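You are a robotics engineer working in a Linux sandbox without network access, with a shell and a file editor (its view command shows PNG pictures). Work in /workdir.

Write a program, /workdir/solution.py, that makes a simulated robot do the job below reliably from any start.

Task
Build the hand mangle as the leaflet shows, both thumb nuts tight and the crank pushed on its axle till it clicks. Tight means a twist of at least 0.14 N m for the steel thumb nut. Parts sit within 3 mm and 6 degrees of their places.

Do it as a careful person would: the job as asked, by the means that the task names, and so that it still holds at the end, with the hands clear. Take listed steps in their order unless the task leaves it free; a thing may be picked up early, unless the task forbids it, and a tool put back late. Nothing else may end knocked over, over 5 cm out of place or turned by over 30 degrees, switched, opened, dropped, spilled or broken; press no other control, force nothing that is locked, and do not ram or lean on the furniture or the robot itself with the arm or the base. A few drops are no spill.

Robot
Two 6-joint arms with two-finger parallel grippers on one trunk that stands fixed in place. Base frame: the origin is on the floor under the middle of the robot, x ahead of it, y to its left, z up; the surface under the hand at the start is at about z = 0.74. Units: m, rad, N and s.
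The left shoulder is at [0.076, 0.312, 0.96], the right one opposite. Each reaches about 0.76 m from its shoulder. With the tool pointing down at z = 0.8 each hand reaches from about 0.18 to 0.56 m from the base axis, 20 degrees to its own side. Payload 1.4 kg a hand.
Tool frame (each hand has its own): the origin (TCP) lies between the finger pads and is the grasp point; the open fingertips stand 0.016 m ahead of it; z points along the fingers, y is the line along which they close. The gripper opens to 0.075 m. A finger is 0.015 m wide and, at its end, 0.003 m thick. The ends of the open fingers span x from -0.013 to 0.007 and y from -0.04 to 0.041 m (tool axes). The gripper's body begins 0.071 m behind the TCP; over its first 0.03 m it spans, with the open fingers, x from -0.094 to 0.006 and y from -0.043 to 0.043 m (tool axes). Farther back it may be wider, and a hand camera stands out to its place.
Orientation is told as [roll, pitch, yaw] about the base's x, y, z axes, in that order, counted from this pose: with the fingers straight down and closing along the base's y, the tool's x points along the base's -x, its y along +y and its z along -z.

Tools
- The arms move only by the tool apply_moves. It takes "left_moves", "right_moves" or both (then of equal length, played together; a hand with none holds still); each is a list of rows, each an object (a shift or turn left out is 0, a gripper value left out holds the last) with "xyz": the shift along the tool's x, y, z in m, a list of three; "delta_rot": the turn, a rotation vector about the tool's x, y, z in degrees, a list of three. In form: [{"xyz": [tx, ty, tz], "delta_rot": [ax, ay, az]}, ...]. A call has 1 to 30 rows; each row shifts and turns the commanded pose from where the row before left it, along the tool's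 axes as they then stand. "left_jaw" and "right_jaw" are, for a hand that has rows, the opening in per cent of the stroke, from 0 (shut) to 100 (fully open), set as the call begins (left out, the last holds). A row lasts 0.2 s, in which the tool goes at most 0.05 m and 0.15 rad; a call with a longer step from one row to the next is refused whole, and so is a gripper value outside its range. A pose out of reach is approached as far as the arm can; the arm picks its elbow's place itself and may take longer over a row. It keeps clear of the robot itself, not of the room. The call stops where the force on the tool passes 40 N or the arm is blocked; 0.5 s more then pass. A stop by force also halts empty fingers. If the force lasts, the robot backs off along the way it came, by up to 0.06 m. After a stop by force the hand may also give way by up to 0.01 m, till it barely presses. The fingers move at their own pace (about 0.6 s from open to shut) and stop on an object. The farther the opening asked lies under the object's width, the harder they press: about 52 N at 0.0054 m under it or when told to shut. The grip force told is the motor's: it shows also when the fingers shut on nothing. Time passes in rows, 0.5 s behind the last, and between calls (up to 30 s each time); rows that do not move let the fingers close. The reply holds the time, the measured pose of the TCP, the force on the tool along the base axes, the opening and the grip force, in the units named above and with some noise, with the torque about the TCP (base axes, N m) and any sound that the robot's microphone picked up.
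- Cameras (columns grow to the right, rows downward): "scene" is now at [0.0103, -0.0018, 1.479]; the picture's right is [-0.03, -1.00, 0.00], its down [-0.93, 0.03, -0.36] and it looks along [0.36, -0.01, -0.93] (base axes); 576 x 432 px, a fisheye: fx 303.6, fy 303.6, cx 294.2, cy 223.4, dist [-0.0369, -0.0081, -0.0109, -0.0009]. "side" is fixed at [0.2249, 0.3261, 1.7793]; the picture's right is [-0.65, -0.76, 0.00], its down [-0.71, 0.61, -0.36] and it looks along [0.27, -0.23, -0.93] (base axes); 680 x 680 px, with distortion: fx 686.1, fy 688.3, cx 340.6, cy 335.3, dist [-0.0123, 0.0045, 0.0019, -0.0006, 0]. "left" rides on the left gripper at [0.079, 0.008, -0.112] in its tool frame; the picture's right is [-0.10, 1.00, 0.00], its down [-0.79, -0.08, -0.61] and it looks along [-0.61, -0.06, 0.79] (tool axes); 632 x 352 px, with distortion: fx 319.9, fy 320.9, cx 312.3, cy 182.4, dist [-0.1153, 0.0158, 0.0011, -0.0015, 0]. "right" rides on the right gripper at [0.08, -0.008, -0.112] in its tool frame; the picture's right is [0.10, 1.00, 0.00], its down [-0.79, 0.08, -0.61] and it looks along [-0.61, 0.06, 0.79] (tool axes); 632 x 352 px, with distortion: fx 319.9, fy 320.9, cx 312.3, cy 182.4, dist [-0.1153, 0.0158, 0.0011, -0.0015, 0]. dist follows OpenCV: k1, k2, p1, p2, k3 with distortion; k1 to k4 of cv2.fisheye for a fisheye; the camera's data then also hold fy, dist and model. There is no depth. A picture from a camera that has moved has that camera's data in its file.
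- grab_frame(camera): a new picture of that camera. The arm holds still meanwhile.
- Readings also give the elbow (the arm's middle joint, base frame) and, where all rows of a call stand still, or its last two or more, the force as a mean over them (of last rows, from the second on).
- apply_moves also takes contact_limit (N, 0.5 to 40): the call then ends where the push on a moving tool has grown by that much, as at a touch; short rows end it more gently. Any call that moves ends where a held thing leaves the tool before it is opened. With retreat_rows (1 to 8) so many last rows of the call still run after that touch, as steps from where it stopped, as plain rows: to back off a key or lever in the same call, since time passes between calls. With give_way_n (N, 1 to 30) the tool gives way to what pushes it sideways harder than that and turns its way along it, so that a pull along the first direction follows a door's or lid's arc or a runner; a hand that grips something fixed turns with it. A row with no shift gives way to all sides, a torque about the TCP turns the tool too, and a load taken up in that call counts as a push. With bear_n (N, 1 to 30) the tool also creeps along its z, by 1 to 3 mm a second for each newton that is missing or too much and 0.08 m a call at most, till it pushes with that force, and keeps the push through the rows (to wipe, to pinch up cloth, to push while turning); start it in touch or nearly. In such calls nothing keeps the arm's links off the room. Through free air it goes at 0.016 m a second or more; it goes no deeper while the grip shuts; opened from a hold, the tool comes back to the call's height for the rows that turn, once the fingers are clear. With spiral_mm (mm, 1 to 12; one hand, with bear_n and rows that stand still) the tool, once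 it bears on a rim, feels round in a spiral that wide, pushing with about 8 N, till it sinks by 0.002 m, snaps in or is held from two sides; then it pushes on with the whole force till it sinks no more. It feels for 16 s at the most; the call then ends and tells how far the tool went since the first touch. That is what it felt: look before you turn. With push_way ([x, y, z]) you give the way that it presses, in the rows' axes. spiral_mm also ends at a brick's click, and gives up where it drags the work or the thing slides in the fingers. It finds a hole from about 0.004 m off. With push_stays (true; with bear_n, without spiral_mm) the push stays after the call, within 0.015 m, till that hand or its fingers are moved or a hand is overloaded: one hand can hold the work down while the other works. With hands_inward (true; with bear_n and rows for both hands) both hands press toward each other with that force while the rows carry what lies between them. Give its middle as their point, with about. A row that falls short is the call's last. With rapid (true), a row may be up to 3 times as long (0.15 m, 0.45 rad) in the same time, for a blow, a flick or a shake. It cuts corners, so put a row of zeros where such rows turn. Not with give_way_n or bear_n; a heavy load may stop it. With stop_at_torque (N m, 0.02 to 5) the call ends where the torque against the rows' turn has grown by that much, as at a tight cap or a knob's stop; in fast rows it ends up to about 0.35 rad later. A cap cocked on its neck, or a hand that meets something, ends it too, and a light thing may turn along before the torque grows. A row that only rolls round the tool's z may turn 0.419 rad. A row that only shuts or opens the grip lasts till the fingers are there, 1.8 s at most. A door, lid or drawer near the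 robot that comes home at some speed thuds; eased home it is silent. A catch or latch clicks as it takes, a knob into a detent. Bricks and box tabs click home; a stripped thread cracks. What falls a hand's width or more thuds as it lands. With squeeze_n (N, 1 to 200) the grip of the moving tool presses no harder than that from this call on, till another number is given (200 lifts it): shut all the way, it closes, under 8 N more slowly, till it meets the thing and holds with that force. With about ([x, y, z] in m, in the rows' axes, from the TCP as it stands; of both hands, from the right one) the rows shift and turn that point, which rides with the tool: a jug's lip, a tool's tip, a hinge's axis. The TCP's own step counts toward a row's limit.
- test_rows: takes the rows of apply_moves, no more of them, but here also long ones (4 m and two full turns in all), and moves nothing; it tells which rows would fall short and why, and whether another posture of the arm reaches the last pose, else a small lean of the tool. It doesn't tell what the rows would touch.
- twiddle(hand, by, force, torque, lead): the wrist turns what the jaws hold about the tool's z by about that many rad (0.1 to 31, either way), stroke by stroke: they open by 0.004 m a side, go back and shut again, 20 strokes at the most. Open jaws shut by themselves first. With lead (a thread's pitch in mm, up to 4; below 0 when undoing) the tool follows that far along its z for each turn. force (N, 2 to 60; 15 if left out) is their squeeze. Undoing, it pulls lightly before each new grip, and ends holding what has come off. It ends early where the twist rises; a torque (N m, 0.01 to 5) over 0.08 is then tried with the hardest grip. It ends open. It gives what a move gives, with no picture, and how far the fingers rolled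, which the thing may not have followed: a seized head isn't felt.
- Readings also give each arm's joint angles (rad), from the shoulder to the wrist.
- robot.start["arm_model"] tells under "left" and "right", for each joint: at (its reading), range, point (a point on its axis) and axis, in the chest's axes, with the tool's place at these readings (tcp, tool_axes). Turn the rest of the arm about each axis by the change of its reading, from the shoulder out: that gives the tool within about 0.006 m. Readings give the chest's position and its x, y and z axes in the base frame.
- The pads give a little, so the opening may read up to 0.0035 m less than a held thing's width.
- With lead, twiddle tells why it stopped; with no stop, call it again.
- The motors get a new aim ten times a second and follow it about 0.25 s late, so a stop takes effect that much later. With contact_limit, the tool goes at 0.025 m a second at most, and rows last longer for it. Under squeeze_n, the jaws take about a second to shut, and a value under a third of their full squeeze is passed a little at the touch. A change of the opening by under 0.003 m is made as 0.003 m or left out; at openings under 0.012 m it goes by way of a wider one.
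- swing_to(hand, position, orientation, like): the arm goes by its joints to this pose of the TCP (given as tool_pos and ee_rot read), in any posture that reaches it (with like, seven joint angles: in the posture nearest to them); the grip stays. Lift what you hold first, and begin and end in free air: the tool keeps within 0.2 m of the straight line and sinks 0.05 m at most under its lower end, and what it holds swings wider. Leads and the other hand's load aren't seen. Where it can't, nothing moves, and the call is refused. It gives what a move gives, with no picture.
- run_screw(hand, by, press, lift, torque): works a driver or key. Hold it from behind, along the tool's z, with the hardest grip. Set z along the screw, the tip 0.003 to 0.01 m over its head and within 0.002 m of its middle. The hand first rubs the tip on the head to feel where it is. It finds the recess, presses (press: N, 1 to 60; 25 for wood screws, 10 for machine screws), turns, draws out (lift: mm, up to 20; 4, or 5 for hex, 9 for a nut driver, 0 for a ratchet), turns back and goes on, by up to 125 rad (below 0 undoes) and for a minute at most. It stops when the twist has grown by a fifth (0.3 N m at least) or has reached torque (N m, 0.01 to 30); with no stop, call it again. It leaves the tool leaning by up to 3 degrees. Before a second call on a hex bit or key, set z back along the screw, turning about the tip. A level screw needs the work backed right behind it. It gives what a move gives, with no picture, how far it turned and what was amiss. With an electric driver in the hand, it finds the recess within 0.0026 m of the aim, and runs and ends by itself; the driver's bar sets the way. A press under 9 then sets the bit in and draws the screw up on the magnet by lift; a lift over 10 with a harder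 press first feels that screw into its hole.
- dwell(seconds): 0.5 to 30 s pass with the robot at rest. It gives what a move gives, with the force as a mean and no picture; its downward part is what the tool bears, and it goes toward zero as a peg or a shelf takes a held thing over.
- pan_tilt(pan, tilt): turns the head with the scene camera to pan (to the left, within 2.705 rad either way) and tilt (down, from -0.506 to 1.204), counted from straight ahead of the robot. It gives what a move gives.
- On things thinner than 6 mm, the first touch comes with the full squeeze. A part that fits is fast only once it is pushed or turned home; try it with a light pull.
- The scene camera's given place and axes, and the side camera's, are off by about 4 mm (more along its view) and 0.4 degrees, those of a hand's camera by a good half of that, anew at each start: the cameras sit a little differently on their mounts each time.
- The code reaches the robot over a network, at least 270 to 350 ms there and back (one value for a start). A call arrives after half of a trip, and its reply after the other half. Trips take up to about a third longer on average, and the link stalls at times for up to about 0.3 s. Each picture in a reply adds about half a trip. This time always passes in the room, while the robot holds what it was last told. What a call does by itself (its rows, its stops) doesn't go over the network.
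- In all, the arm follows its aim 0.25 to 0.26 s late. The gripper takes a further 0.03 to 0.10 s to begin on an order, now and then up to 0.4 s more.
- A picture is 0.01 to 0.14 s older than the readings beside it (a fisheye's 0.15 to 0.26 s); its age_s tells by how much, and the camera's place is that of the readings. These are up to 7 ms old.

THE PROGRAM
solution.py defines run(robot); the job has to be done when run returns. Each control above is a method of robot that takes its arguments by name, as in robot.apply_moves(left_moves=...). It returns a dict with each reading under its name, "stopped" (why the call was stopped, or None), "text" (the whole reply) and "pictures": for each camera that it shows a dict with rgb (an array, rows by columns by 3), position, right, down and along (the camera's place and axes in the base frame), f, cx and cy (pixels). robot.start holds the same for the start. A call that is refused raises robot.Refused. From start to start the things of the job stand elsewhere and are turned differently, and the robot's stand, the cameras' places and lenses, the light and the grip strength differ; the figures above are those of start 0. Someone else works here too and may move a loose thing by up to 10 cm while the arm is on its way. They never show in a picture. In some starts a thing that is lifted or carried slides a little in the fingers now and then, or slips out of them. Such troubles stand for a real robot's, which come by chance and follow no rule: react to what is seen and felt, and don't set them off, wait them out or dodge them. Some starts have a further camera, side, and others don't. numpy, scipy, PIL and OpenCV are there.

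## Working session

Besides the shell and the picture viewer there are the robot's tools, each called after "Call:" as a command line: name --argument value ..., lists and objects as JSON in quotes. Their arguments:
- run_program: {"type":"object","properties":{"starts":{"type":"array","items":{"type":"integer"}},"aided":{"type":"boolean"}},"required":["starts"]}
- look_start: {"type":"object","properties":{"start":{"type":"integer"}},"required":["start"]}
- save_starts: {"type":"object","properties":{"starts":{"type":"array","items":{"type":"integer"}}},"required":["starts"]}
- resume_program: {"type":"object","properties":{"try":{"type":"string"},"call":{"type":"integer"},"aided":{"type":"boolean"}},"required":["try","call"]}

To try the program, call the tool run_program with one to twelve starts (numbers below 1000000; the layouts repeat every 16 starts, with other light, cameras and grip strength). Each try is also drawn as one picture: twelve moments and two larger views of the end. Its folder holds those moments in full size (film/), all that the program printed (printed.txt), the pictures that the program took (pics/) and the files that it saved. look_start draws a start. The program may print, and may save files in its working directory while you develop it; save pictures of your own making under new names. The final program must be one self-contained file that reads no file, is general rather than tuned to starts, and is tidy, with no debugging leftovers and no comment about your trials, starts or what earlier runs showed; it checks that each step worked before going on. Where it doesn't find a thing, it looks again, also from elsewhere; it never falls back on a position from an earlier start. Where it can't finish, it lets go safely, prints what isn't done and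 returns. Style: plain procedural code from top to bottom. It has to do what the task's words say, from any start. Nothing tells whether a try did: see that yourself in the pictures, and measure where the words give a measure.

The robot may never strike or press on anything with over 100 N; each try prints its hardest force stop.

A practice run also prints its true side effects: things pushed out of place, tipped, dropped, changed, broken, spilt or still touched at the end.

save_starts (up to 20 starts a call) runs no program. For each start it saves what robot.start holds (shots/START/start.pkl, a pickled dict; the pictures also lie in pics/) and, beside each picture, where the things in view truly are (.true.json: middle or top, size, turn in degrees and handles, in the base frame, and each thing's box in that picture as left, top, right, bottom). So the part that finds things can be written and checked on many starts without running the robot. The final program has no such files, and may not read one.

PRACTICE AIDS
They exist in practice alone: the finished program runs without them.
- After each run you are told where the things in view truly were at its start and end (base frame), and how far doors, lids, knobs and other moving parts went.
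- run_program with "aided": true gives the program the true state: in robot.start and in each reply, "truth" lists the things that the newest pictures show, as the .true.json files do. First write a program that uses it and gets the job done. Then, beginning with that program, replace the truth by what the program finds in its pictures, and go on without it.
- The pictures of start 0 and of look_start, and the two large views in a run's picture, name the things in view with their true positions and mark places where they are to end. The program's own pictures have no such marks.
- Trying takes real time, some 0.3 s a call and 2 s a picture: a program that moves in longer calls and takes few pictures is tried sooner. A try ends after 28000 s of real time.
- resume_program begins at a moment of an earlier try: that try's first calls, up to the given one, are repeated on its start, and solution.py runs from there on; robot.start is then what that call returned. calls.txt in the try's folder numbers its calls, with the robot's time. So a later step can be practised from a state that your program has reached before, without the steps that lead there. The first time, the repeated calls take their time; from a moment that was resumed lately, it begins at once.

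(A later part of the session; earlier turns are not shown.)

```bash
cd /workdir && cat src/e_moving.py src/h_handling.py src/i_pressing.py
```

```text
# ---------------------------------------------------------------- keeping clear

def balls(points, radius):
    points = np.reshape(points, (-1, 3))
    return np.c_[points, np.full(len(points), radius * MM)]


BODY_BALLS = np.vstack([
    balls(grid(np.linspace(-84, -3, 6), np.linspace(-35, 35, 6), [-77]) * MM, 12),
    balls(grid([-72, -44, -16], [-22, 0, 22], [-98]) * MM, 24), balls(grid([-44], [0], [-125]) * MM, 38),
    balls(grid([-44], [0], [-165, -220]) * MM, 54), balls(grid(np.arange(0, 70, 16), [0], [-122]) * MM, 17),
    balls(grid([82], [0], [-120]) * MM, 25)])
FINGER_BALLS = {s: np.vstack([balls(skin(FINGERS[s]['pieces'][:1], 4.5), 0), balls(skin(FINGERS[s]['pieces'][1:], 11), 1)])
                for s in BOTH}


def finger_balls(opening):
    return np.vstack([FINGER_BALLS[s] + [0, s * opening / 2, 0, 0] for s in BOTH])


def hand_balls(opening):
    return np.vstack([BODY_BALLS, finger_balls(opening)])


def laden_balls(hand):
    name, B = held(hand), hand_balls(arms[hand]['opening'])
    return np.vstack([B, balls(move(own_pose(name), SKIN[KINDS[name]]), 0)]) if name else B


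def finger_bodies(opening, T=at()):
    return [(FINGERS[s], T @ shift(EY * s * opening / 2)) for s in BOTH]


def arm_bodies(hand, q=None):
    """An arm's shapes, posed on the board."""
    T, elbow = tool(hand, q), chain(hand, arms[hand]['q'] if q is None else q)[0]
    return [(PALM, T), (WRIST, T), (FOREARM, stand() @ elbow), *finger_bodies(arms[hand]['opening'], T)]


def arm_zone(hand, q=None):
    """The room that the other arm has to leave to this one."""
    return [(HAND_ZONE, tool(hand, q)), arm_bodies(hand, q)[2]]


def obstacles(hand):
    """All that a hand has to keep clear of, but the other arm."""
    posed = dict(room=(ROOM, table()), trunk=(TRUNK, stand()), board=(SHAPES['board'], at()))
    posed.update({name: (bulk_of(name), where(name)) for name, thing in things.items() if thing['hand'] != hand})
    if len(things) < len(KINDS):
        posed.update({name: (bulk_of(name), T) for name, T in lost().items()}, unknown=(UNKNOWN, at()))
    return list(posed.values())


def clearance(T, B, posed, far=.03):
    """For each pose T: the gap between the balls B, carried by it, and the posed shapes (at most far)."""
    if np.size(T) / 16 * len(B) > 3e5:
        halves = np.array_split(np.reshape(T, (-1, 4, 4)), 2)
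        return np.concatenate([clearance(half, B, posed, far) for half in halves]).reshape(np.shape(T)[:-2])
    P = np.ascontiguousarray(move(np.reshape(T, (-1, 4, 4)), B[:, :3]).reshape(-1, 3).T, np.float32)
    radius = np.tile(B[:, 3], len(P.T) // len(B)).astype(np.float32)
    gap = np.full(len(radius), far)

    def near(i, V):
        low, high = V.min(0) - far, V.max(0) + far
        for k in (2, 1, 0):
            i = i[np.abs(P[k, i] - (low[k] + high[k]) / 2) < (high[k] - low[k]) / 2 + radius[i]]
        return i

    everywhere = np.arange(len(radius))
    for body, M in posed:
        some = near(everywhere, move(M, body['V']))
        for c in body['pieces'] if len(some) else ():
            i = near(some, move(M, c['V']))
            gap[i] = np.minimum(gap[i], outside([c], move(inv(M), P[:, i].T)) - radius[i])
    return gap.reshape(np.shape(T)[:-2] + (len(B),)).min(-1)


def luck(hand, T):
    """For tool poses: 1, but less near those at which something has gone wrong before."""
    factor = np.ones(T.shape[:-2])
    for F in [F for failed, F in world['failed'] if failed == hand]:
        apart = np.linalg.norm((T - F)[..., :3, 3], axis=-1) / .05 + np.linalg.norm((T - F)[..., :3, :3], axis=(-2, -1)) / .6
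        factor *= 1 - .8 * np.exp(-apart ** 2)
    return factor


def shun():
    """Remembers that something went wrong at the tool pose that was last aimed for."""
    world['failed'] += [world['intent']] if world['intent'] else []
    world['intent'] = None


# ---------------------------------------------------------------- moving the arms
# The joints are soft and have friction, so each trails its command by a lag that depends on the way it last moved.

WIND_UP = np.array([8, 20, 20, 14, 10, 10]) * 1e-3
WEIGHTS = dict(frame=1.7, lower_roller=3.3, upper_roller=3.4, bar=1.)


class Stopped(Exception):
    """A move ended early."""


TROUBLES = Stopped, LookupError, ValueError  # the latter two: a thing was lost from sight, or no way was found


def note(reply):
    for hand, arm in arms.items():
        arm.update(q=inverse(hand, read_tool(reply, hand))[0], opening=reply[hand + '_opening'])
    world['clicks'] += any(sound in str(reply.get('heard')) for sound in ('click', 'snap'))
    return reply


def strides(hand, path):
    T = forward(hand, path)
    return untwist(inv(T[:-1]) @ T[1:])


def lengths(steps, shift_per_row, turn_per_row):
    return np.maximum(np.linalg.norm(steps[:, :3], axis=1) / shift_per_row, np.linalg.norm(steps[:, 3:], axis=1) / turn_per_row)


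def between(path, s):
    return np.array([np.interp(s, np.arange(len(path)), column) for column in np.transpose(path)]).T


def rows_along(hand, path):
    """Rows that take the command along a path. The robot rounds each row, and the next one makes up for that."""
    T, rows = forward(hand, arms[hand]['aim']), []
    for goal in forward(hand, path):
        x = untwist(inv(T) @ goal)
        xyz, degrees = x[:3].round(4), (x[3:] / DEG).round(2)
        rows.append(dict(xyz=xyz.tolist(), delta_rot=degrees.tolist()))
        T = T @ twist(np.r_[xyz, degrees * DEG])
    arms[hand]['aim'] = inverse(hand, T)[0]
    return rows


def play(robot, aims, strict=True, **options):
    """Commands joint angles, a row at a time; aims holds a path for each hand that moves.
    Unless strict, the move may end where the robot holds the arm back from itself."""
    paths = {hand: np.vstack([arms[hand]['aim'], np.clip(path, Q_LOW + .005, Q_HIGH - .005)]) for hand, path in aims.items()}
    cuts = np.max([lengths(strides(hand, path), .045, .14) for hand, path in paths.items()], axis=0).astype(int) + 1
    s = np.cumsum(np.repeat(1 / cuts, cuts))
    for first in range(0, len(s), 30):
        rows = {hand + '_moves': rows_along(hand, between(path, s[first:first + 30])) for hand, path in paths.items()}
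        reply = note(robot.apply_moves(**rows, **options))
        if reply['stopped'] or 'out of reach' in reply['text']:
            for hand in aims:
                lose_aim(hand)
            if reply['stopped'] or strict:
                raise Stopped(reply['stopped'] or 'held back')
            break
    return reply


def play_together(robot, paths):
    count = max(len(path) for path in paths.values())
    return play(robot, {hand: between(path, np.linspace(0, len(path) - 1, count)) for hand, path in paths.items()})


def relax(hand):
    """The command under which the arm stays where it is without pressing on anything."""
    return arms[hand]['q'] - arms[hand]['lag'].mean(0)


def burden(hand, q):
    """What to add to the command for the arm to bear the thing that it holds."""
    name = held(hand)
    if not name:
        return 0
    return jacobian(hand, q, move(own_pose(name), shape_of(name)['mid']))[..., 2, :] * WEIGHTS.get(KINDS[name], .4) / STIFFNESS


def lose_aim(hand):
    arms[hand].update(aim=relax(hand) + burden(hand, arms[hand]['q']), adrift=True)


def regain_aim(robot, hand):
    """After a call that moved the command by itself, sets it anew. The hand has to be in free air."""
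    arm = arms[hand]
    if arm['adrift']:
        T = forward(hand, arm['aim'])
        with contextlib.suppress(robot.Refused):
            note(robot.swing_to(hand=hand, position=T[:3, 3].tolist(), like=np.insert(arm['aim'], 2, 0).tolist(),
                                orientation=Rotation.from_matrix((T @ DOWN)[:3, :3]).as_euler('xyz').tolist()))
            arm['adrift'] = False


def paced(hand, corners, speed=.03):
    """Rows along straight lines in the joints, with a gentle start and end; speed is in m a row."""
    dense = between(corners, np.linspace(0, len(corners) - 1, 20 * len(corners) - 19))
    s = np.r_[0, np.cumsum(lengths(strides(hand, dense), speed, speed * 4.2) + 1e-9)]
    count = int(s[-1]) + 2
    pace = np.cumsum(np.minimum(np.minimum(np.arange(count), np.arange(count)[::-1]) + 1, 2))
    return between(dense, np.interp(pace / pace[-1] * s[-1], s, np.arange(len(dense))))


def ahead_of(hand, path):
    """The commands under which the readings follow the path; also each joint's last way and how far it went so."""
    arm = arms[hand]
    way = (arm['aim'] > relax(hand) + burden(hand, arm['q'])).astype(int)
    turned_at, extreme, aims = arm['q'].copy(), arm['q'].copy(), []
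    for q in path:
        onward = (q - extreme) * (2 * way - 1)
        turning = onward < -1e-3
        way = np.where(turning, 1 - way, way)
        turned_at, extreme = np.where(turning, extreme, turned_at), np.where(turning | (onward > 0), q, extreme)
        aims.append(q - arm['lag'][way, np.arange(6)])
    return np.array(aims) + burden(hand, path), way, np.abs(extreme - turned_at)


def glide(robot, hand, path, **options):
    """Leads the readings along a path through free air, and learns the joints' lag from that."""
    arm = arms[hand]
    if (np.minimum(path - Q_LOW, Q_HIGH - path) < -.04).any():
        raise Stopped('out of reach')
    aims, way, run = ahead_of(hand, path)
    play(robot, {hand: np.vstack([aims, aims[-1]])}, **options)
    if np.abs(arm['q'] - path[-1]).max() > .08:
        lose_aim(hand)
        raise Stopped('off course')
    j = np.flatnonzero(run > .7 * WIND_UP)
    usual = np.array([SAG + DRAG, SAG - DRAG])[way[j], j]
    arm['lag'][way[j], j] = np.clip((arm['q'] - arm['aim'] + burden(hand, arm['q']))[j], usual - .02, usual + .02)


def line(hand, start, end, step):
    """The joints' rows for a straight move of the tool."""
    x = untwist(inv(start) @ end)
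    count = int(lengths(x[None], step, step * 6)[0]) + 1
    return joints(hand, start @ twist(np.outer(np.arange(1, count + 1) / count, x)))[0]


def run_up(hand, T, way, run):
    """A path that ends with a straight run to T along the way, and in which every joint arrives with its known lag."""
    start = shift(-way * run) @ T
    first, second, last = joints(hand, np.array([shift(-way * .009) @ start, start, T]))[0]
    sense = np.where(last - second > -1e-3, 1, -1)
    wound = second - sense * np.maximum(sense * (second - first), WIND_UP - np.abs(last - second))
    return np.vstack([paced(hand, [arms[hand]['q'], wound], .012), between([wound, second], [.33, .67, 1]),
                      line(hand, start, T, max(.003, run / 6))])


def raised(q, angle):
    """The arm lifted at the shoulder, the tool still pointing about the same way."""
    return np.clip(q + np.multiply.outer(angle, [0, -1, 0, 1, 0, 0]), Q_LOW + .05, Q_HIGH - .05)


def sampled(hand, corners, step):
    """Joint angles along straight lines in the joints, the tool going about step from one to the next."""
    dense = between(corners, np.linspace(0, len(corners) - 1, 20 * len(corners) - 19))
    s = np.r_[0, np.cumsum(lengths(strides(hand, dense), step, step * 8) + 1e-9)]
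    return between(dense, np.interp(np.linspace(0, s[-1], int(s[-1]) + 3), s, np.arange(len(dense))))


def way_costs(hand, ways, step):
    """What each way costs, by its length and by how near it comes to anything."""
    runs, B = [sampled(hand, way, step) for way in ways], laden_balls(hand)
    T = tool(hand, np.vstack(runs))
    gaps = clearance(T, np.vstack([B[:len(BODY_BALLS)], B[len(BODY_BALLS)::2]]), obstacles(hand) + arm_zone(OTHER[hand]))
    return np.array([step * (1 + 2 * (np.maximum(.028 - gap, 0) / .01) ** 2).sum() + max(min(gap[0], gap[-1], .012) - gap.min(), 0) / .004
                     for gap in np.split(gaps, np.cumsum([len(run) for run in runs])[:-1])])


def route(hand, goal):
    """Corners of the cheapest clear way in the joints from here to the goal."""
    q, lifts = arms[hand]['q'], np.array([0, .08, .17, .28, .42, .6])
    ways = np.array([[q, raised(q, a), raised(goal, b), goal] for a, b in grid(lifts, lifts) if abs(a - b) < .45])
    ways = ways[np.argsort(way_costs(hand, ways, .04))[:6]]
    return ways[way_costs(hand, ways, .008).argmin()]


def park_pose(hand):
    return inverse(hand, at(300, 520 * SIDE[hand], 1010) @ turn(EZ, .6 * SIDE[hand]) @ turn(EY, -.3) @ DOWN)[0]


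def park(robot, hand):
    if np.abs(arms[hand]['q'] - park_pose(hand)).max() > .2:
        regain_aim(robot, hand)
        glide(robot, hand, paced(hand, route(hand, park_pose(hand))))


def travel(robot, hand, goal):
    """Takes a hand to the joint angles goal. The other one makes way, unless it is at work."""
    if not arms[OTHER[hand]]['busy'] and not held(OTHER[hand]):
        park(robot, OTHER[hand])
    regain_aim(robot, hand)
    glide(robot, hand, paced(hand, route(hand, goal)))
    regain_aim(robot, hand)


def jaw(hand, opening):
    return {hand + '_jaw': float(np.clip(opening / .075, 0, 1) * 100)}


def set_jaws(robot, hand, opening, rows=2, **options):
    return play(robot, {hand: [arms[hand]['aim']] * rows}, **jaw(hand, opening), **options)


def straight(robot, hand, T, step=.012):
    """Moves the tool straight toward T, as far as the arm can."""
    aims = ahead_of(hand, line(hand, tool(hand), T, step))[0]
    play(robot, {hand: np.vstack([aims, aims[-1]])}, strict=False)


def miss(hand, T, point=(0, 0, 0)):
    """How far a point of the tool is from where it would be at the tool pose T."""
    return move(tool(hand), point) - move(T, point)


def arrive(robot, hand, T):
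    """Comes to T along the fingers, and does so again while the readings show the fingertips beside it."""
    for _ in range(3):
        glide(robot, hand, run_up(hand, T, T[:3, 2], .02))
        if np.linalg.norm(np.cross(miss(hand, T, .01 * EZ), T[:3, 2])) < .0015:
            break


def pressing(hand, q, force, point=(0, 0, 0)):
    """What to add to the command at the joint angles q for a point of the tool to press with a force (board's axes)."""
    return force @ stand()[:3, :3] @ jacobian(hand, q, point)[..., :3, :] / STIFFNESS


def pushing(hand, T, force, point=(0, 0, 0), step=.005):
    """The commands for a straight move to T at whose end a point of the tool presses with a force."""
    aims = ahead_of(hand, line(hand, tool(hand), T, step))[0]
    aims = aims[np.minimum(np.arange(max(len(aims), 4) + 1), len(aims) - 1)] + pressing(hand, arms[hand]['q'], force, point)
    return aims + np.outer([.75, .5, .25] + [0] * (len(aims) - 3), arms[hand]['aim'] - aims[0])


# ---------------------------------------------------------------- looking from somewhere

def viewpoints(hand, target, distance, posed):
    """Places from which a hand's camera has a point in the part of its picture that the fingers leave free.
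    Returns their tool poses and joint angles, how well each can be taken, and bearing, elevation, distance and pan."""
    toward = target - move(stand(), [.06, .3 * SIDE[hand], .96])
    looks = grid(np.arange(-80, 81, 20) * DEG, np.array([15, 28, 41, 55, 70]) * DEG, [.85, 1, 1.25], np.array([0, -22, 22]) * DEG)
< truncated lines 339-365 >
...rget)[:, None] * np.arange(.05, .2, .01)[:, None]
        score = (worth + 80 * clearance(shift(rays), balls(np.zeros(3), 0), obstacles(hand), .012).min(1) -
                 (aside - askew) ** 2 - 3 * (elevation - 55 * DEG) ** 2 - 8 * (far - 1) ** 2 - 4 * pan ** 2 -
                 2 * np.linalg.norm(target - move(stand(), [.06, .3 * SIDE[hand], .75])))
        best.append((score.max(), hand, q[score.argmax()]))
    score, hand, q = max(best, key=lambda option: option[0])
    look_from(robot, hand, q)
    return look(robot, hand)


def imagined(hand, T):
    """Stands in for the picture that a hand would take with its tool at T."""
    view = T @ arms[hand]['eye']
    return dict(arms[hand]['lens'], hand=hand, view=view, up=view[2, :3], other_arm=arm_bodies(OTHER[hand]),
                opening=arms[hand]['opening'] if held(hand) else 0)


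def telling_points(name):
    """The points of a thing whose places matter: of a round one, those on its axis."""
    V, axis = shape_of(name)['V'], AXIS.get(KINDS[name])
    return V if axis is None else np.outer(V @ axis, axis)


def vantage(hand, name, target, known, posed):
    """Where a hand's camera adds most to what is known of a thing's twist: that view's score, and the joint angles."""
    T, q, worth, looks = viewpoints(hand, target, .22 + shape_of(name)['radius'] / 3, posed)
    V = telling_points(name)
    A = np.concatenate([np.broadcast_to(np.eye(3), (len(V), 3, 3)), np.cross(np.eye(3)[:, None], V).transpose(1, 2, 0)], 2)
    lever, prior = np.einsum('nij,nik->jk', A, A) / len(V), np.diag(spread(4, 100) ** -2.)
    chosen = peaks(worth - 3 * looks[:, 2], looks * [1, 1, 0, 1], .3, 40)
    doubts = [np.trace(np.linalg.solve(prior + (known + insight(imagined(hand, T[i]), name)) / 4, lever)) for i in chosen]
    score = .3 * worth[chosen] - np.log(doubts)
    return score.max(), q[chosen[score.argmax()]]


# ---------------------------------------------------------------- taking hold and letting go

SQUEEZE = dict(buffer=5)
SLIDE = np.array([4, .5, 4, 40, 150, 40]) * 1e-3


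def hover(robot, hand, T, width):
    """Brings the open fingers just before the tool pose T, and looks."""
    world['intent'] = hand, T
    q, room = joints(hand, T @ shift(np.outer([.05, .043, .036], -EZ)))
    travel(robot, hand, q[np.minimum(room, .03).argmax()])
    glide(robot, hand, run_up(hand, T @ at(z=-28), T[:3, 2], .012), **jaw(hand, width + OPEN_WIDER))
    look(robot, hand)


def come_to(robot, hand, name, plan):
    """Brings the open fingers round a thing. Tells whether the thing was there as planned."""
    planned, V = own_pose(name), shape_of(name)['V']
    hover(robot, hand, planned @ plan['take'], plan['width'])
    if name not in things or np.linalg.norm(move(own_pose(name), V) - move(planned, V), axis=1).max() > .006:
        return False
    arrive(robot, hand, own_pose(name) @ plan['take'])
    return True


def pick(robot, name, plan):
    """Grips a thing and lifts it. Tells whether it is held."""
    hand, arm = plan['hand'], arms[plan['hand']]
    if not come_to(robot, hand, name, plan):
        return False
    lying = own_pose(name) @ plan['take'] @ inv(plan['grasp'])
    set_jaws(robot, hand, 0, 10 if KINDS[name] in SQUEEZE else 6, strict=False, squeeze_n=SQUEEZE.get(KINDS[name], 200))
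    album.clear()
    if not -.003 - .004 * (KINDS[name] in SQUEEZE) < arm['opening'] - plan['width'] < .002:
        if arm['opening'] < .002:
            world['misses'].append((KINDS[name], middle(name)))
        shun()
        let_go(robot, hand, plan['width'] + OPEN_WIDER)
        del things[name]
        return False
    # the pads centre the thing and square it up; along them it stays where it was
    off = untwist(inv(tool(hand)) @ lying @ plan['grasp']) * [1, 0, 1, 0, 1, 0]
    put(name, twist(off) @ inv(plan['grasp']), np.array([1, .6, 1, 15, 30, 15]) * 1e-3, hand)
    arm.update(grip=arm['opening'], origin=dict(plan, goal=tool(hand), rest=lying))
    withdraw(robot, hand, name, .035)
    return True


def let_go(robot, hand, opening):
    """Opens the fingers without a jerk and draws back along them until they are clear."""
    play(robot, {hand: between([arms[hand]['aim'], relax(hand)], [.5, 1])}, strict=False)
    set_jaws(robot, hand, opening, strict=False)
    name = held(hand)
    if name:
        put(name, where(name), spread(2, 30))
    T = tool(hand) @ shift(np.outer([*np.arange(.035, .1, .01), .028, .02], -EZ))
    room = np.minimum(clearance(T, hand_balls(opening), obstacles(hand), .012), joints(hand, T)[1])
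    straight(robot, hand, T[room.argmax()], .007)
    album.clear()


def check_grip(robot, name, eyes):
    """Looks at a held thing, which may have slid in the fingers. Tells whether it looks as it should."""
    arm = arms[things[name]['hand']]
    if arm['opening'] < .6 * arm['grip']:
        raise Stopped('slipped out')
    unsettle(name, np.array([1.2, .1, 1.2, 3, 20, 3]) * 1e-3)
    match, amount = confirm([look(robot, hand) for hand in eyes], name, SLIDE)
    return match > .25 or amount < 15


def carrying(name, poses, near, axis=None):
    """The tool pose, as like the one given as can be, that brings a held thing to one of the poses.
    The thing may be turned about its axis."""
    options = poses @ inv(own_pose(name))
    best = (options[:, :3, :3] * near[:3, :3]).sum((1, 2)).argmax()
    if axis is None:
        return options[best]
    angle = untwist(near @ inv(options[best]))[3:] @ poses[best, :3, :3] @ axis
    return poses[best] @ turn(axis, angle) @ inv(own_pose(name))


def lay_down(robot, name, plan):
    """Sets a held thing down at its planned place."""
    hand, kind = plan['hand'], KINDS[name]
    poses = plan['goal'] @ inv(plan['grasp']) @ SYMMETRY[kind]
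    world['intent'] = hand, plan['goal']
    travel(robot, hand, joints(hand, at(z=35) @ carrying(name, poses, plan['goal'], AXIS.get(kind)))[0])
    check_grip(robot, name, [hand])
    T = carrying(name, poses, plan['goal'], AXIS.get(kind))
    glide(robot, hand, run_up(hand, at(z=9) @ T, -EZ, .012))
    straight(robot, hand, at(z=-1.5) @ T, .003)
    if miss(hand, T, PINCH_AT * EZ)[2] > .005:
        raise Stopped('does not come down')
    off = untwist(where(name) @ inv(T @ own_pose(name)))[5] * EZ
    there = about(middle(name), spin(off)) @ shift((middle(name) - move(T @ own_pose(name), shape_of(name)['mid'])) * [1, 1, 0])
    let_go(robot, hand, plan['width'] + OPEN_WIDER)
    put(name, there @ plan['rest'], spread(2, 2 / shape_of(name)['radius']) * ON_FLAT)
    look(robot, hand)


def restage(robot, name, step, later=None):
    """Lays a thing down anew, better for the step. Tells whether there was a way to."""
    plan = staging_plan(name, step, later)
    if plan and pick(robot, name, plan):
        lay_down(robot, name, plan)
        world['staged'].append(plan['label'])
    return plan is not None


def free_hands(robot, anywhere):
    """After a stop: draws the hands back, and lays down what one still holds, at need anywhere."""
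    note(robot.dwell(seconds=.6))
    album.clear()
    for hand in sorted(SIDE, key=lambda hand: bool(held(hand))):
        arm, name = arms[hand], held(hand)
        if name and arm['opening'] < .6 * arm['grip']:
            world['last'][name] = grounded(KINDS[name], where(name))
            del things[name]
        elif name and anywhere:
            T = shift(np.outer(np.arange(0, .4, .003), -EZ)) @ tool(hand)
            straight(robot, hand, T[np.argmax(clearance(T, laden_balls(hand), obstacles(hand)) < .003)])
            let_go(robot, hand, arm['opening'] + OPEN_WIDER)
        elif name:
            withdraw(robot, hand, name)
            lay_down(robot, name, putting_plan(name))
        elif arm['adrift'] or arm['busy']:
            let_go(robot, hand, arm['opening'] + RELEASE_WIDER)
        arm['busy'] = False


def withdraw(robot, hand, name, least=.01):
    """Takes a held thing straight out of the guides that it may be in."""
    back = -way_in(KINDS[name]) if middle(name)[2] > .04 else EZ
    lifts = np.arange(least, .17, .01)
    gaps = clearance(shift(np.outer(lifts, back)) @ where(name), balls(SKIN[KINDS[name]], 0), surroundings([name]))
    straight(robot, hand, shift(back * lifts[np.argmax(gaps > .008)]) @ tool(hand), .008)


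# ---------------------------------------------------------------- moving the board

def drag_board(robot, goal, tolerance):
    """Moves the board by its jigs until the robot stands at goal on it. Tells whether it got there."""
    for hand, arm in arms.items():
        plan = handle_plan(hand, stand() @ inv(goal))
        hover(robot, hand, plan['take'], plan['width'])
        arrive(robot, hand, at(z=-1.5) @ plan['take'])
        arm['busy'] = True
        set_jaws(robot, hand, 0, 4, squeeze_n=200)
        if not -.003 < arm['opening'] - plan['width'] < .002:
            raise Stopped('no hold on the board')
    grips, pulls = {hand: tool(hand) for hand in SIDE}, dict.fromkeys(SIDE, 5.)
    for _ in range(30):
        if board_error(goal) < tolerance or any(arm['opening'] < .02 for arm in arms.values()):
            break
        haul(robot, grips, twist(untwist(stand() @ inv(goal)) * min(1, .015 / board_error(goal)) * [1, 1, 0, 0, 0, 1]), pulls)
    play(robot, {hand: between([arms[hand]['aim'], relax(hand)], [.25, .5, .75, 1]) for hand in SIDE}, strict=False)
    follow_board(grips)
    world['failed'].clear()
    for hand, arm in arms.items():
        let_go(robot, hand, arm['opening'] + OPEN_WIDER)
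    for hand, arm in arms.items():
        arm['busy'] = False
        look(robot, hand)
    return board_error(goal) < 2 * tolerance


def haul(robot, grips, step, pulls):
    """Moves the gripped board by one step, learning the pull that this takes. Pulling upward too eases the friction."""
    ways = {hand: unit((step @ T - T)[:3, 3]) for hand, T in grips.items()}
    play_together(robot, {hand: pushing(hand, step @ grips[hand], pulls[hand] * ways[hand] + (pulls[hand] + 2) * EZ, PINCH_AT * EZ, .004)
                          for hand in SIDE})
    for hand in SIDE:
        pulls[hand] = np.clip(pulls[hand] - 80 * miss(hand, step @ grips[hand], PINCH_AT * EZ) @ ways[hand], 0, 13)
    follow_board(grips)


def follow_board(grips):
    """Reckons where the board is from the two hands that hold it."""
    holds, tips = (move(np.array(poses), PINCH_AT * EZ) * [1, 1, 0] for poses in ([*grips.values()], [tool(hand) for hand in SIDE]))
    swing = about(holds.mean(0), bend(unit(holds[1] - holds[0]), unit(tips[1] - tips[0])))
    world['stand'] = inv(shift((tips - holds).mean(0)) @ swing) @ stand()
    world['X'][SLOT['stand']] = 0
    loosen('stand', np.array([1.5, 1.5, 0, 0, 0, 4]) * 1e-3)


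def board_error(goal):
    """How far the mangle's base is from where it would be with the robot standing at goal."""
    ends = np.array([[0, .13, 0], [0, -.13, 0]])
    return np.linalg.norm((move(stand() @ inv(goal), ends) - ends)[:, :2], axis=1).max()


# ---------------------------------------------------------------- pressing with the fingertips

TIP = 16 * MM * EZ


def poke_pose(hand, point, way, force):
    """The best tool pose for the shut fingertips to press on a point."""
    a, b, roll = grid(np.arange(-40, 41, 10), np.arange(-40, 41, 10), np.arange(0, 360, 30)).T * DEG
    T = shift(point) @ bend(EZ, way + 1e-6 * EX) @ spin(np.c_[a, b, 0 * a]) @ turn(EZ, roll) @ shift(-TIP)
    score = ease(hand, np.stack([shift(-way * back) @ T for back in (.008, .04)], 1), np.zeros((len(T), 2)), obstacles(hand))
    q = joints(hand, T, False)[0]
    lead = pressing(hand, q, force * way, TIP)
    score = together(score) - 3 * np.abs(lead).max(1) - .3 * np.hypot(a, b) - .1 * q[:, 5] ** 2 - .3 * (q[:, 4] - np.pi / 2) ** 2
    return T[score.argmax()]


def poke(robot, hand, point, way, force):
    """Brings the shut fingertips just before a point, to press on it. Returns the tool's pose at the touch."""
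    T = poke_pose(hand, point, way, force)
    world['intent'] = hand, shift(-way * .008) @ T
    travel(robot, hand, joints(hand, shift(-way * .04) @ T)[0])
    for _ in range(3):
        glide(robot, hand, run_up(hand, shift(-way * .009) @ T, way, .012), **jaw(hand, 0))
        look(robot, hand)
        if np.linalg.norm(np.cross(miss(hand, T, TIP), way)) < .002:
            break
    arms[hand]['busy'] = True
    return T


def back_off(robot, ways):
    """Eases the hands' push and draws them back against their ways."""
    play(robot, {hand: between([arms[hand]['aim'], relax(hand)], [.2, .4, .6, .8, 1]) for hand in ways}, strict=False)
    for hand, way in ways.items():
        straight(robot, hand, shift(-way * .035) @ tool(hand), .007)
        arms[hand]['busy'] = False


def make_room(robot, side):
    """Pushes the upper roller by its axle away from a side, to leave room there for the flange of a bearing."""
    name, hand, way = 'upper_roller', 'left' if side > 0 else 'right', -side * EY
    end = max(telling_points(name), key=lambda point: point[1] * side)
    point = move(own_pose(name), end)
    wanted = (move(own_pose('base') @ things[name]['seat'], end) - point) @ way + .0025
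    T = poke(robot, hand, point, way, 6)
    for force in (0, 2, 4, 6):
        play(robot, {hand: pushing(hand, shift(way * wanted) @ T, force * way, TIP)})
        pushed = miss(hand, T, TIP) @ way
        if pushed > wanted - .001:
            break
    back_off(robot, {hand: way})
    put(name, shift(way * np.clip(pushed, 0, max(wanted - .0025, 0) + .001)) @ own_pose(name), np.array([.5, 2, .5, 5, 5, 5]) * 1e-3, seat=things[name]['seat'])
    jolt(1)


def press_crank(robot):
    """Presses the crank along its axle while the left hand backs the mangle up. Tells whether it clicked."""
    ways = dict(left=-EY, right=EY)
    points = dict(left=move(own_pose('base'), np.array([-18, STUD_Y + 7.8, 82]) * MM), right=move(own_pose('crank'), -21 * MM * EY))
    limits = dict(left=.009, right=(own_pose('base') @ things['crank']['seat'] - own_pose('crank'))[1, 3] + .011)
    touches = {hand: poke(robot, hand, points[hand], ways[hand], 25) for hand in SIDE}
    for force in (0, *range(2, 36, 3)):
        forces, paths = dict(left=max(force - 10, 0), right=force), {}
        for hand, way in ways.items():
            reached = miss(hand, touches[hand], TIP) @ way
            paths[hand] = pushing(hand, shift(way * max(reached + .002, 0)) @ touches[hand], forces[hand] * way, TIP)
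        play_together(robot, paths)
        if world['clicks'] or any(miss(hand, touches[hand], TIP) @ way > limits[hand] for hand, way in ways.items()):
            break
    back_off(robot, ways)
    jolt(1.5)
    unsettle('crank', np.array([1, 4, 1, 20, 100, 20]) * 1e-3)
    if not sits(robot, 'crank', ['right'], np.array([2, 4, 2, 40, 100, 40]) * 1e-3) and not world['clicks']:
        things['crank']['seat'] = None
    return world['clicks'] > 0
```

```bash
cd /workdir && cat dev/harness.py dev/mock.py dev/t_mock.py mk dev/s.sh
```

```text
# ================= dev harness (never in the final program)
import pickle, copy, time as _time, os, json, traceback
np.set_printoptions(precision=1, suppress=True, linewidth=200)
TimeUp = type('TimeUp', (Exception,), {})
DEV = dict(began=_time.time(), minutes=85, calls=0, time=0, log=None, truth=None)


def _state():
    return dict(world=world, things=things, arms=arms)


def record(kind, **data):
    if DEV['log'] is None:
        DEV['log'] = open('log.pkl', 'wb')
    pickle.dump(dict(kind=kind, call=DEV['calls'], time=DEV['time'], **data), DEV['log'])
    DEV['log'].flush()


class Spy:
    def __init__(self, robot):
        self.robot, self.start, self.Refused = robot, robot.start, robot.Refused
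        record('start', reply=robot.start)

    def __getattr__(self, name):
        def call(**k):
            if _time.time() - DEV['began'] > DEV['minutes'] * 60:
                say('OUT OF TIME')
                raise TimeUp()
            r = getattr(self.robot, name)(**k)
            DEV['calls'] += 1
            DEV['time'] = r.get('time', DEV['time'])
            if name == 'grab_frame':
                DEV['truth'] = r.get('truth')
                for t in DEV['truth'] or []:
                    if t['name'] == 'pressure bar' and abs(t['centre'][2] - .766) < .0015 and 'bar' in things and not things['bar']['hand'] and not DEV.get('bar_moved'):
                        DEV['board'] = shift(t['centre']) @ turn(EZ, ((t['yaw'] + 180) % 180 - 90) * DEG) @ at(190, 10, -15)
            DEV['bar_moved'] = DEV.get('bar_moved') or 'bar' in things and things['bar']['hand']
            if name == 'grab_frame':
                record('picture', reply=r, state=_state(), camera=k['camera'])
            else:
                record('move', name=name, reply=r, aims={h: a['aim'] for h, a in arms.items()},
                       options={a: b for a, b in k.items() if not a.endswith('_moves')},
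                       rows={a: b for a, b in k.items() if a.endswith('_moves')})
            if r.get('heard'):
                say('HEARD', r['heard'])
            if name == 'twiddle':
                say('twiddle', [l for l in r['text'].split('\n') if not l.startswith(('left', 'right', 'chest', 'head', 'time'))], r[k['hand'] + '_tool_pos'], r[k['hand'] + '_torque'])
            if r.get('stopped'):
                say('STOPPED', name, r['stopped'])
            return r
        return call


def say(*a):
    print(f"[{DEV['calls']} {DEV['time']:.0f}s]", *a, file=open("say.txt", "a"))


TRUE_NAMES = dict(pan='drip pan', frame='side frame', lower_bearing='lower bearing', upper_bearing='upper bearing', buffer='rubber buffer',
                  lower_roller='lower roller', upper_roller='upper roller', bar='pressure bar', apron='feed apron', nut='steel thumb nut', crank='mangle crank')


def true_of(name):
    """the nearest true thing of that kind, in the board's frame"""
    T = DEV['truth'] or []
    if 'board' not in DEV or name not in things:
        return None
    c = [(move(inv(DEV['board']), np.array(t['centre'])), t) for t in T if t['name'] == TRUE_NAMES.get(KINDS[name])]
    if not c:
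        return None
    p, t = min(c, key=lambda o: np.linalg.norm(o[0] - middle(name)))
    return f"true {p * 1e3} yaw {t['yaw']} tilt {t['tilt']} est-true {(middle(name) - p) * 1e3}"


def _watch(name, after):
    inner = globals()[name]

    def outer(*a, **k):
        try:
            r = inner(*a, **k)
        except Stopped as e:
            if not getattr(e, 'said', False):
                say('Stopped in', name, e)
                e.said = True
            raise
        try:
            after(r, *a, **k)
        except Exception as e:
            say('watch failed', name, repr(e))
        return r
    globals()[name] = outer


def _lateral(name, step, plan):
    T = seating(name, step, plan)
    m = miss(plan['hand'], T, leading_points(name, T))
    return m.mean(0) * 1e3, round(np.linalg.norm(np.cross(m, way_in(KINDS[name])), axis=1).max() * 1e3, 1)


def _lean(T):
    return round(np.degrees(np.arccos(-T[2, 2])))


_watch('find', lambda r, robot, name: say('find', name, r, r and middle(name) * 1e3, true_of(name)))
_watch('direct_plan', lambda p, name, step, later=None: say('PLAN', step, name, p['hand'], 'score %.2f' % p['score'], 'w %.0f' % (p['width'] * 1e3), 'drop', p['drop'], 'lean', _lean(own_pose(name) @ p['take']), _lean(p['goal'])))
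_watch('staging_plan', lambda p, name, step, later=None: say('STAGE', name, middle(name) * 1e3, 'up', own_pose(name)[2, :3], p and (p['hand'], float(round(p['score'], 1)), p['rest'][:3, 3] * 1e3, p['rest'][2, :3], _lean(own_pose(name) @ p['take']), _lean(p['goal']))))
_watch('come_to', lambda r, robot, hand, name, plan: r or say(' come_to failed', name, name in things and middle(name) * 1e3))
_watch('pick', lambda r, robot, name, plan: say(' pick', r, 'o %.1f' % (arms[plan['hand']]['opening'] * 1e3)))
_watch('lay_down', lambda r, robot, name, plan: say(' laid', name in things and middle(name) * 1e3, true_of(name)))
_watch('retrace', lambda r, pics, name, sigma, least=.15, rating=0: r[1] > least and say(' retrace', name, np.array(r) * 10))
_watch('vantage', lambda r, hand, name, *a: say(' vantage', hand, '%.1f' % r[0]))
_watch('check_grip', lambda r, robot, name, eyes: r or say(' grip looks wrong', true_of(name)))
_watch('line_up', lambda r, robot, name, step, plan, nudge: say(' lined', nudge * 1e3, *_lateral(name, step, plan), [round(float(p['matches'].get(name, (0, 0))[0]), 2) for p in album[-2:]], true_of(name)))
_watch('sink', lambda r, robot, name, step, plan, end: say(' sink %.1f' % (r * 1e3), *_lateral(name, step, plan)))
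_watch('release', lambda r, robot, name, step, plan: say(' RELEASE', name, r, r and round(displacement(name) * 1e3, 1), true_of(name)))
_watch('drag_board', lambda r, robot, goal, tol: say('DRAG', r, board_error(goal) * 1e3, untwist(inv(stand())) * 1e3, DEV.get('board', np.eye(4))[:3, 3] * 1e3))
_watch('haul', lambda r, robot, grips, step, forces: say(' haul', np.array(list(forces.values())), *[miss(h, grips[h], PINCH_AT * EZ) * 1e3 for h in SIDE], untwist(inv(stand()))[[0, 1, 5]] * 1e3, [_lean(tool(h)) for h in SIDE]))
_watch('sits', lambda r, robot, name, eyes, sigma: r or say(' does not sit', name, round(displacement(name) * 1e3, 1), middle(name) * 1e3, true_of(name)))
_watch('make_room', lambda r, robot, side: say(' room', side, true_of('upper_roller')))
_watch('poke', lambda T, robot, hand, point, way, force: say(' poke', hand, miss(hand, T, TIP) * 1e3, T[:3, 2] * 10))
_watch('play_together', lambda r, robot, paths: 'crank' in built_in() and not DEV.get('homing') and say(' push', *[np.r_[move(tool(h), TIP) * 1e3, r[h + '_contact_force']] for h in SIDE]))
_watch('press_crank', lambda r, robot: say('PRESS', r))
_watch('wind', lambda r, robot, hand, centre, sense: say(' wind', sense, 'roll %.2f' % arms[hand]['q'][5], (middle(held(hand)) - centre) * 1e3))
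_watch('tighten', lambda r, robot, name: say('TIGHTEN', name, r, true_of(name), true_of('bar')))
_watch('try_step', lambda *a: None)
_watch('gather', lambda *a: None)
_watch('free_hands', lambda *a: say('freed'))


RESUME = None


def mark(what, **data):
    import resource
    say('MARK', what, data.get('step', ''), 'real %.0f cpu %.0f MB %.0f' % (_time.time() - DEV['began'], _time.process_time(), resource.getrusage(0).ru_maxrss / 1024))
    record('mark', state=_state(), what=what, dev={k: DEV[k] for k in ('board', 'bar_moved') if k in DEV}, **data)


def resume():
    for k, v in RESUME['state'].items():
        globals()[k].clear()
        globals()[k].update(v)
    DEV.update(RESUME['dev'], calls=RESUME['call'])
    return RESUME
"""a stand-in robot whose world is the belief itself: arms follow with the usual lag, pictures are drawn from the shapes"""
import pickle,numpy as np,cv2,sys
from scipy.spatial.transform import Rotation
PAINT=dict(brown=(120,95,70),wood=(190,160,105),red=(190,60,45),brass=(150,105,30),black=(35,35,35),steel=(150,155,150),grey=(125,130,125),cream=(235,235,205),blue=(50,85,150),green=(45,85,55),white=(230,230,230))
class Mock:
    class Refused(Exception): pass
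    def __init__(s,S,start):
        s.S=S;s.start=pickle.load(open(f'/workdir/shots/{start}/start.pkl','rb'));s.T={h:S.read_tool(s.start,h) for h in S.SIDE}
        s.q={h:S.inverse(h,s.T[h])[0] for h in S.SIDE};s.o={h:.075 for h in S.SIDE};s.t=0;s.width=0;s.heard=None;s.pics=0
    def reply(s):
        S=s.S;r=dict(stopped=None,time=s.t,text='',heard=s.heard);s.heard=None
        for h in s.T:
            T=S.forward(h,s.q[h]);r[h+'_tool_pos']=T[:3,3];r[h+'_ee_rot']=Rotation.from_matrix((T@S.DOWN)[:3,:3]).as_euler('xyz');r[h+'_opening']=s.o[h]
            r[h+'_contact_force']=r[h+'_torque']=[0,0,0]
        return r
    def follow(s,h):
        S=s.S;a=S.inverse(h,s.T[h])[0];a=a-S.burden(h,a)
        s.q[h]=np.clip(s.q[h],a+S.SAG-S.DRAG,a+S.SAG+S.DRAG)
    def apply_moves(s,**k):
        S=s.S
        for h in S.SIDE:
            assert len(k.get(h+'_moves',[]))<=30
            for row in k.get(h+'_moves',[]):
                x=np.r_[row['xyz'],np.radians(row['delta_rot'])];assert np.linalg.norm(x[:3])<=.05 and np.linalg.norm(x[3:])<=.15,x
                s.T[h]=s.T[h]@S.twist(x);s.follow(h)
            if h+'_jaw' in k: s.o[h]=max(k[h+'_jaw']*.00075,s.width*('squeeze_n' in k))
        s.t+=.9+.2*max(len(k.get(h+'_moves',[])) for h in S.SIDE);return s.reply()
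    def swing_to(s,hand,position,orientation,like):
        s.T[hand]=s.S.pose(Rotation.from_euler('xyz',orientation).as_matrix(),position)@s.S.DOWN;s.follow(hand);s.t+=1.5;return s.reply()
    def twiddle(s,hand,**k):
        s.t+=40;s.o[hand]=.032;return dict(s.reply(),stopped='twist')
    def pan_tilt(s,**k): return s.reply()
    def dwell(s,**k): return s.reply()
    def grab_frame(s,camera):
        S=s.S;s.t+=.5;s.pics+=1
        if camera=='scene': return s.start
        pic=S.imagined(camera,S.tool(camera));pic['opening']=s.o[camera];pic['view']=pic['view']@S.twist(S.world['X'][S.SLOT[camera,'eye']])
        a=np.full((704,1264,3),PAINT['wood'],np.uint8);faces=[]
        for name,(body,M) in S.bodies(pic).items():
            for n,c in enumerate(body['pieces']):
                F=S.move(M,c['faces'].reshape(-1,3)).reshape(-1,3,3)
                if F[...,2].min()<.01 and not(name=='board' and n==0): continue
                N=S.unit(np.cross(F[:,1]-F[:,0],F[:,2]-F[:,0]));N*=np.sign(((F[:,0]-S.move(M,c['mid']))*N).sum(1))[:,None]
                for f,nn in zip(F,N):
                    if nn@f[0]<0: faces.append((9 if name=='board' and n==0 else 8 if name=='base' and n==0 else np.linalg.norm(S.move(M,c['mid']))*.5+.5*np.linalg.norm(f.mean(0)),f,np.array(PAINT[c['colour']])*(.75+.25*nn@pic['up']+.1*nn[0])))
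        for d,f,col in sorted(faces,key=lambda x:-x[0]):
            parts=[f]
            for _ in range(4 if d>=8 else 0): parts=[np.array(t) for p in parts for m in [(p+np.roll(p,1,0))/2] for t in ([p[0],m[0],m[1]],[p[1],m[1],m[2]],[p[2],m[2],m[0]],m)]
            for p in parts:
                if p[:,2].min()>.01 and np.abs(p[:,:2]/p[:,2:]).max()<2.5: cv2.fillConvexPoly(a,np.int32((S.project(pic,p)*2+.5)*16),col.tolist(),cv2.LINE_8,4)
        R=S.forward(camera,s.q[camera])@S.arms[camera]['eye']
        return dict(pictures={camera:dict(s.start['pictures'][camera],rgb=cv2.resize(a,(632,352),interpolation=cv2.INTER_AREA),position=R[:3,3],right=R[:3,0],down=R[:3,1],along=R[:3,2])})
def lay_out(S,start):
    """the belief as after a perfect survey"""
    import logs
    L,o=logs.layout(start);S.world['stand']=S.inv(S.shift(o));S.forget('stand',S.spread(.5,1));S.put('base',S.at(),S.spread(.01,.01))
    for n,T in S.JIG_PLACES.items(): S.put(n,T,S.spread(1,5)*S.ON_FLAT)
    for kind,p,yaw,tilt in L:
        n=[n for n in S.KINDS if S.KINDS[n]==kind and n not in S.things]
        if not n: continue
        R=S.turn(S.EZ,np.radians(yaw+90*('bearing' in kind or kind in('pan','apron'))))@S.turn(S.EY,np.radians(tilt))
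        S.put(n[0],S.shift(p)@R@S.shift(-S.SHAPES[kind]['mid']),S.spread(1,5)*S.ON_FLAT)
"""runs solution.py on the mock robot"""
import sys,os,time,importlib.util,mock
os.makedirs('/tmp/mock'+sys.argv[1],exist_ok=True);os.chdir('/tmp/mock'+sys.argv[1]);os.system('rm -f say.txt log.pkl')
spec=importlib.util.spec_from_file_location('S','/workdir/solution.py');S=importlib.util.module_from_spec(spec);spec.loader.exec_module(S)
start=int(sys.argv[1]);robot=mock.Mock(S,start);S.DEV['mock']=True
def find_board(r):
    mock.lay_out(S,start);return True
S.find_board=find_board;S.record=lambda *a,**k:None
for f in ('pick',):
    inner=S.pick
    def pick(r,name,plan): robot.width=plan['width'];return inner(r,name,plan)
    S.pick=pick
plan_=S.handle_plan
def handle_plan(*a):
    p=plan_(*a);robot.width=p['width'];return p
S.handle_plan=handle_plan
t=time.time();S.run(robot);print(start,'robot',round(robot.t),'cpu',round(time.time()-t),'pics',robot.pics,len(S.built_in()))
#!/bin/bash
# ./mk [dev files...]: solution.py = src/*.py (+ dev files); dev/sol.py = src only, for offline tests
cd /workdir
cat src/*.py > dev/sol.py
cat src/*.py "$@" > solution.py
python3 -m py_compile solution.py && wc -l solution.py
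#!/bin/bash
# s.sh run start [from-call]
grep -v -E "haul|vantage|MARK|retrace|\] find .* True" /workdir/runs/$1_start$2/say.txt | awk -v a=${3:-0} '{n=substr($1,2)+0; if (n>=a) print}' | sed -E 's/np\.float64//g; s/array//g; s/ +/ /g; s/\[ /[/g; s/ \]/]/g' | sed -E "s/ \(the readings.*|; the commanded.*//; s/est-true/e/; s/lined \[0. 0. 0.\]/lined/" | uniq -f2 | cut -c1-200
```

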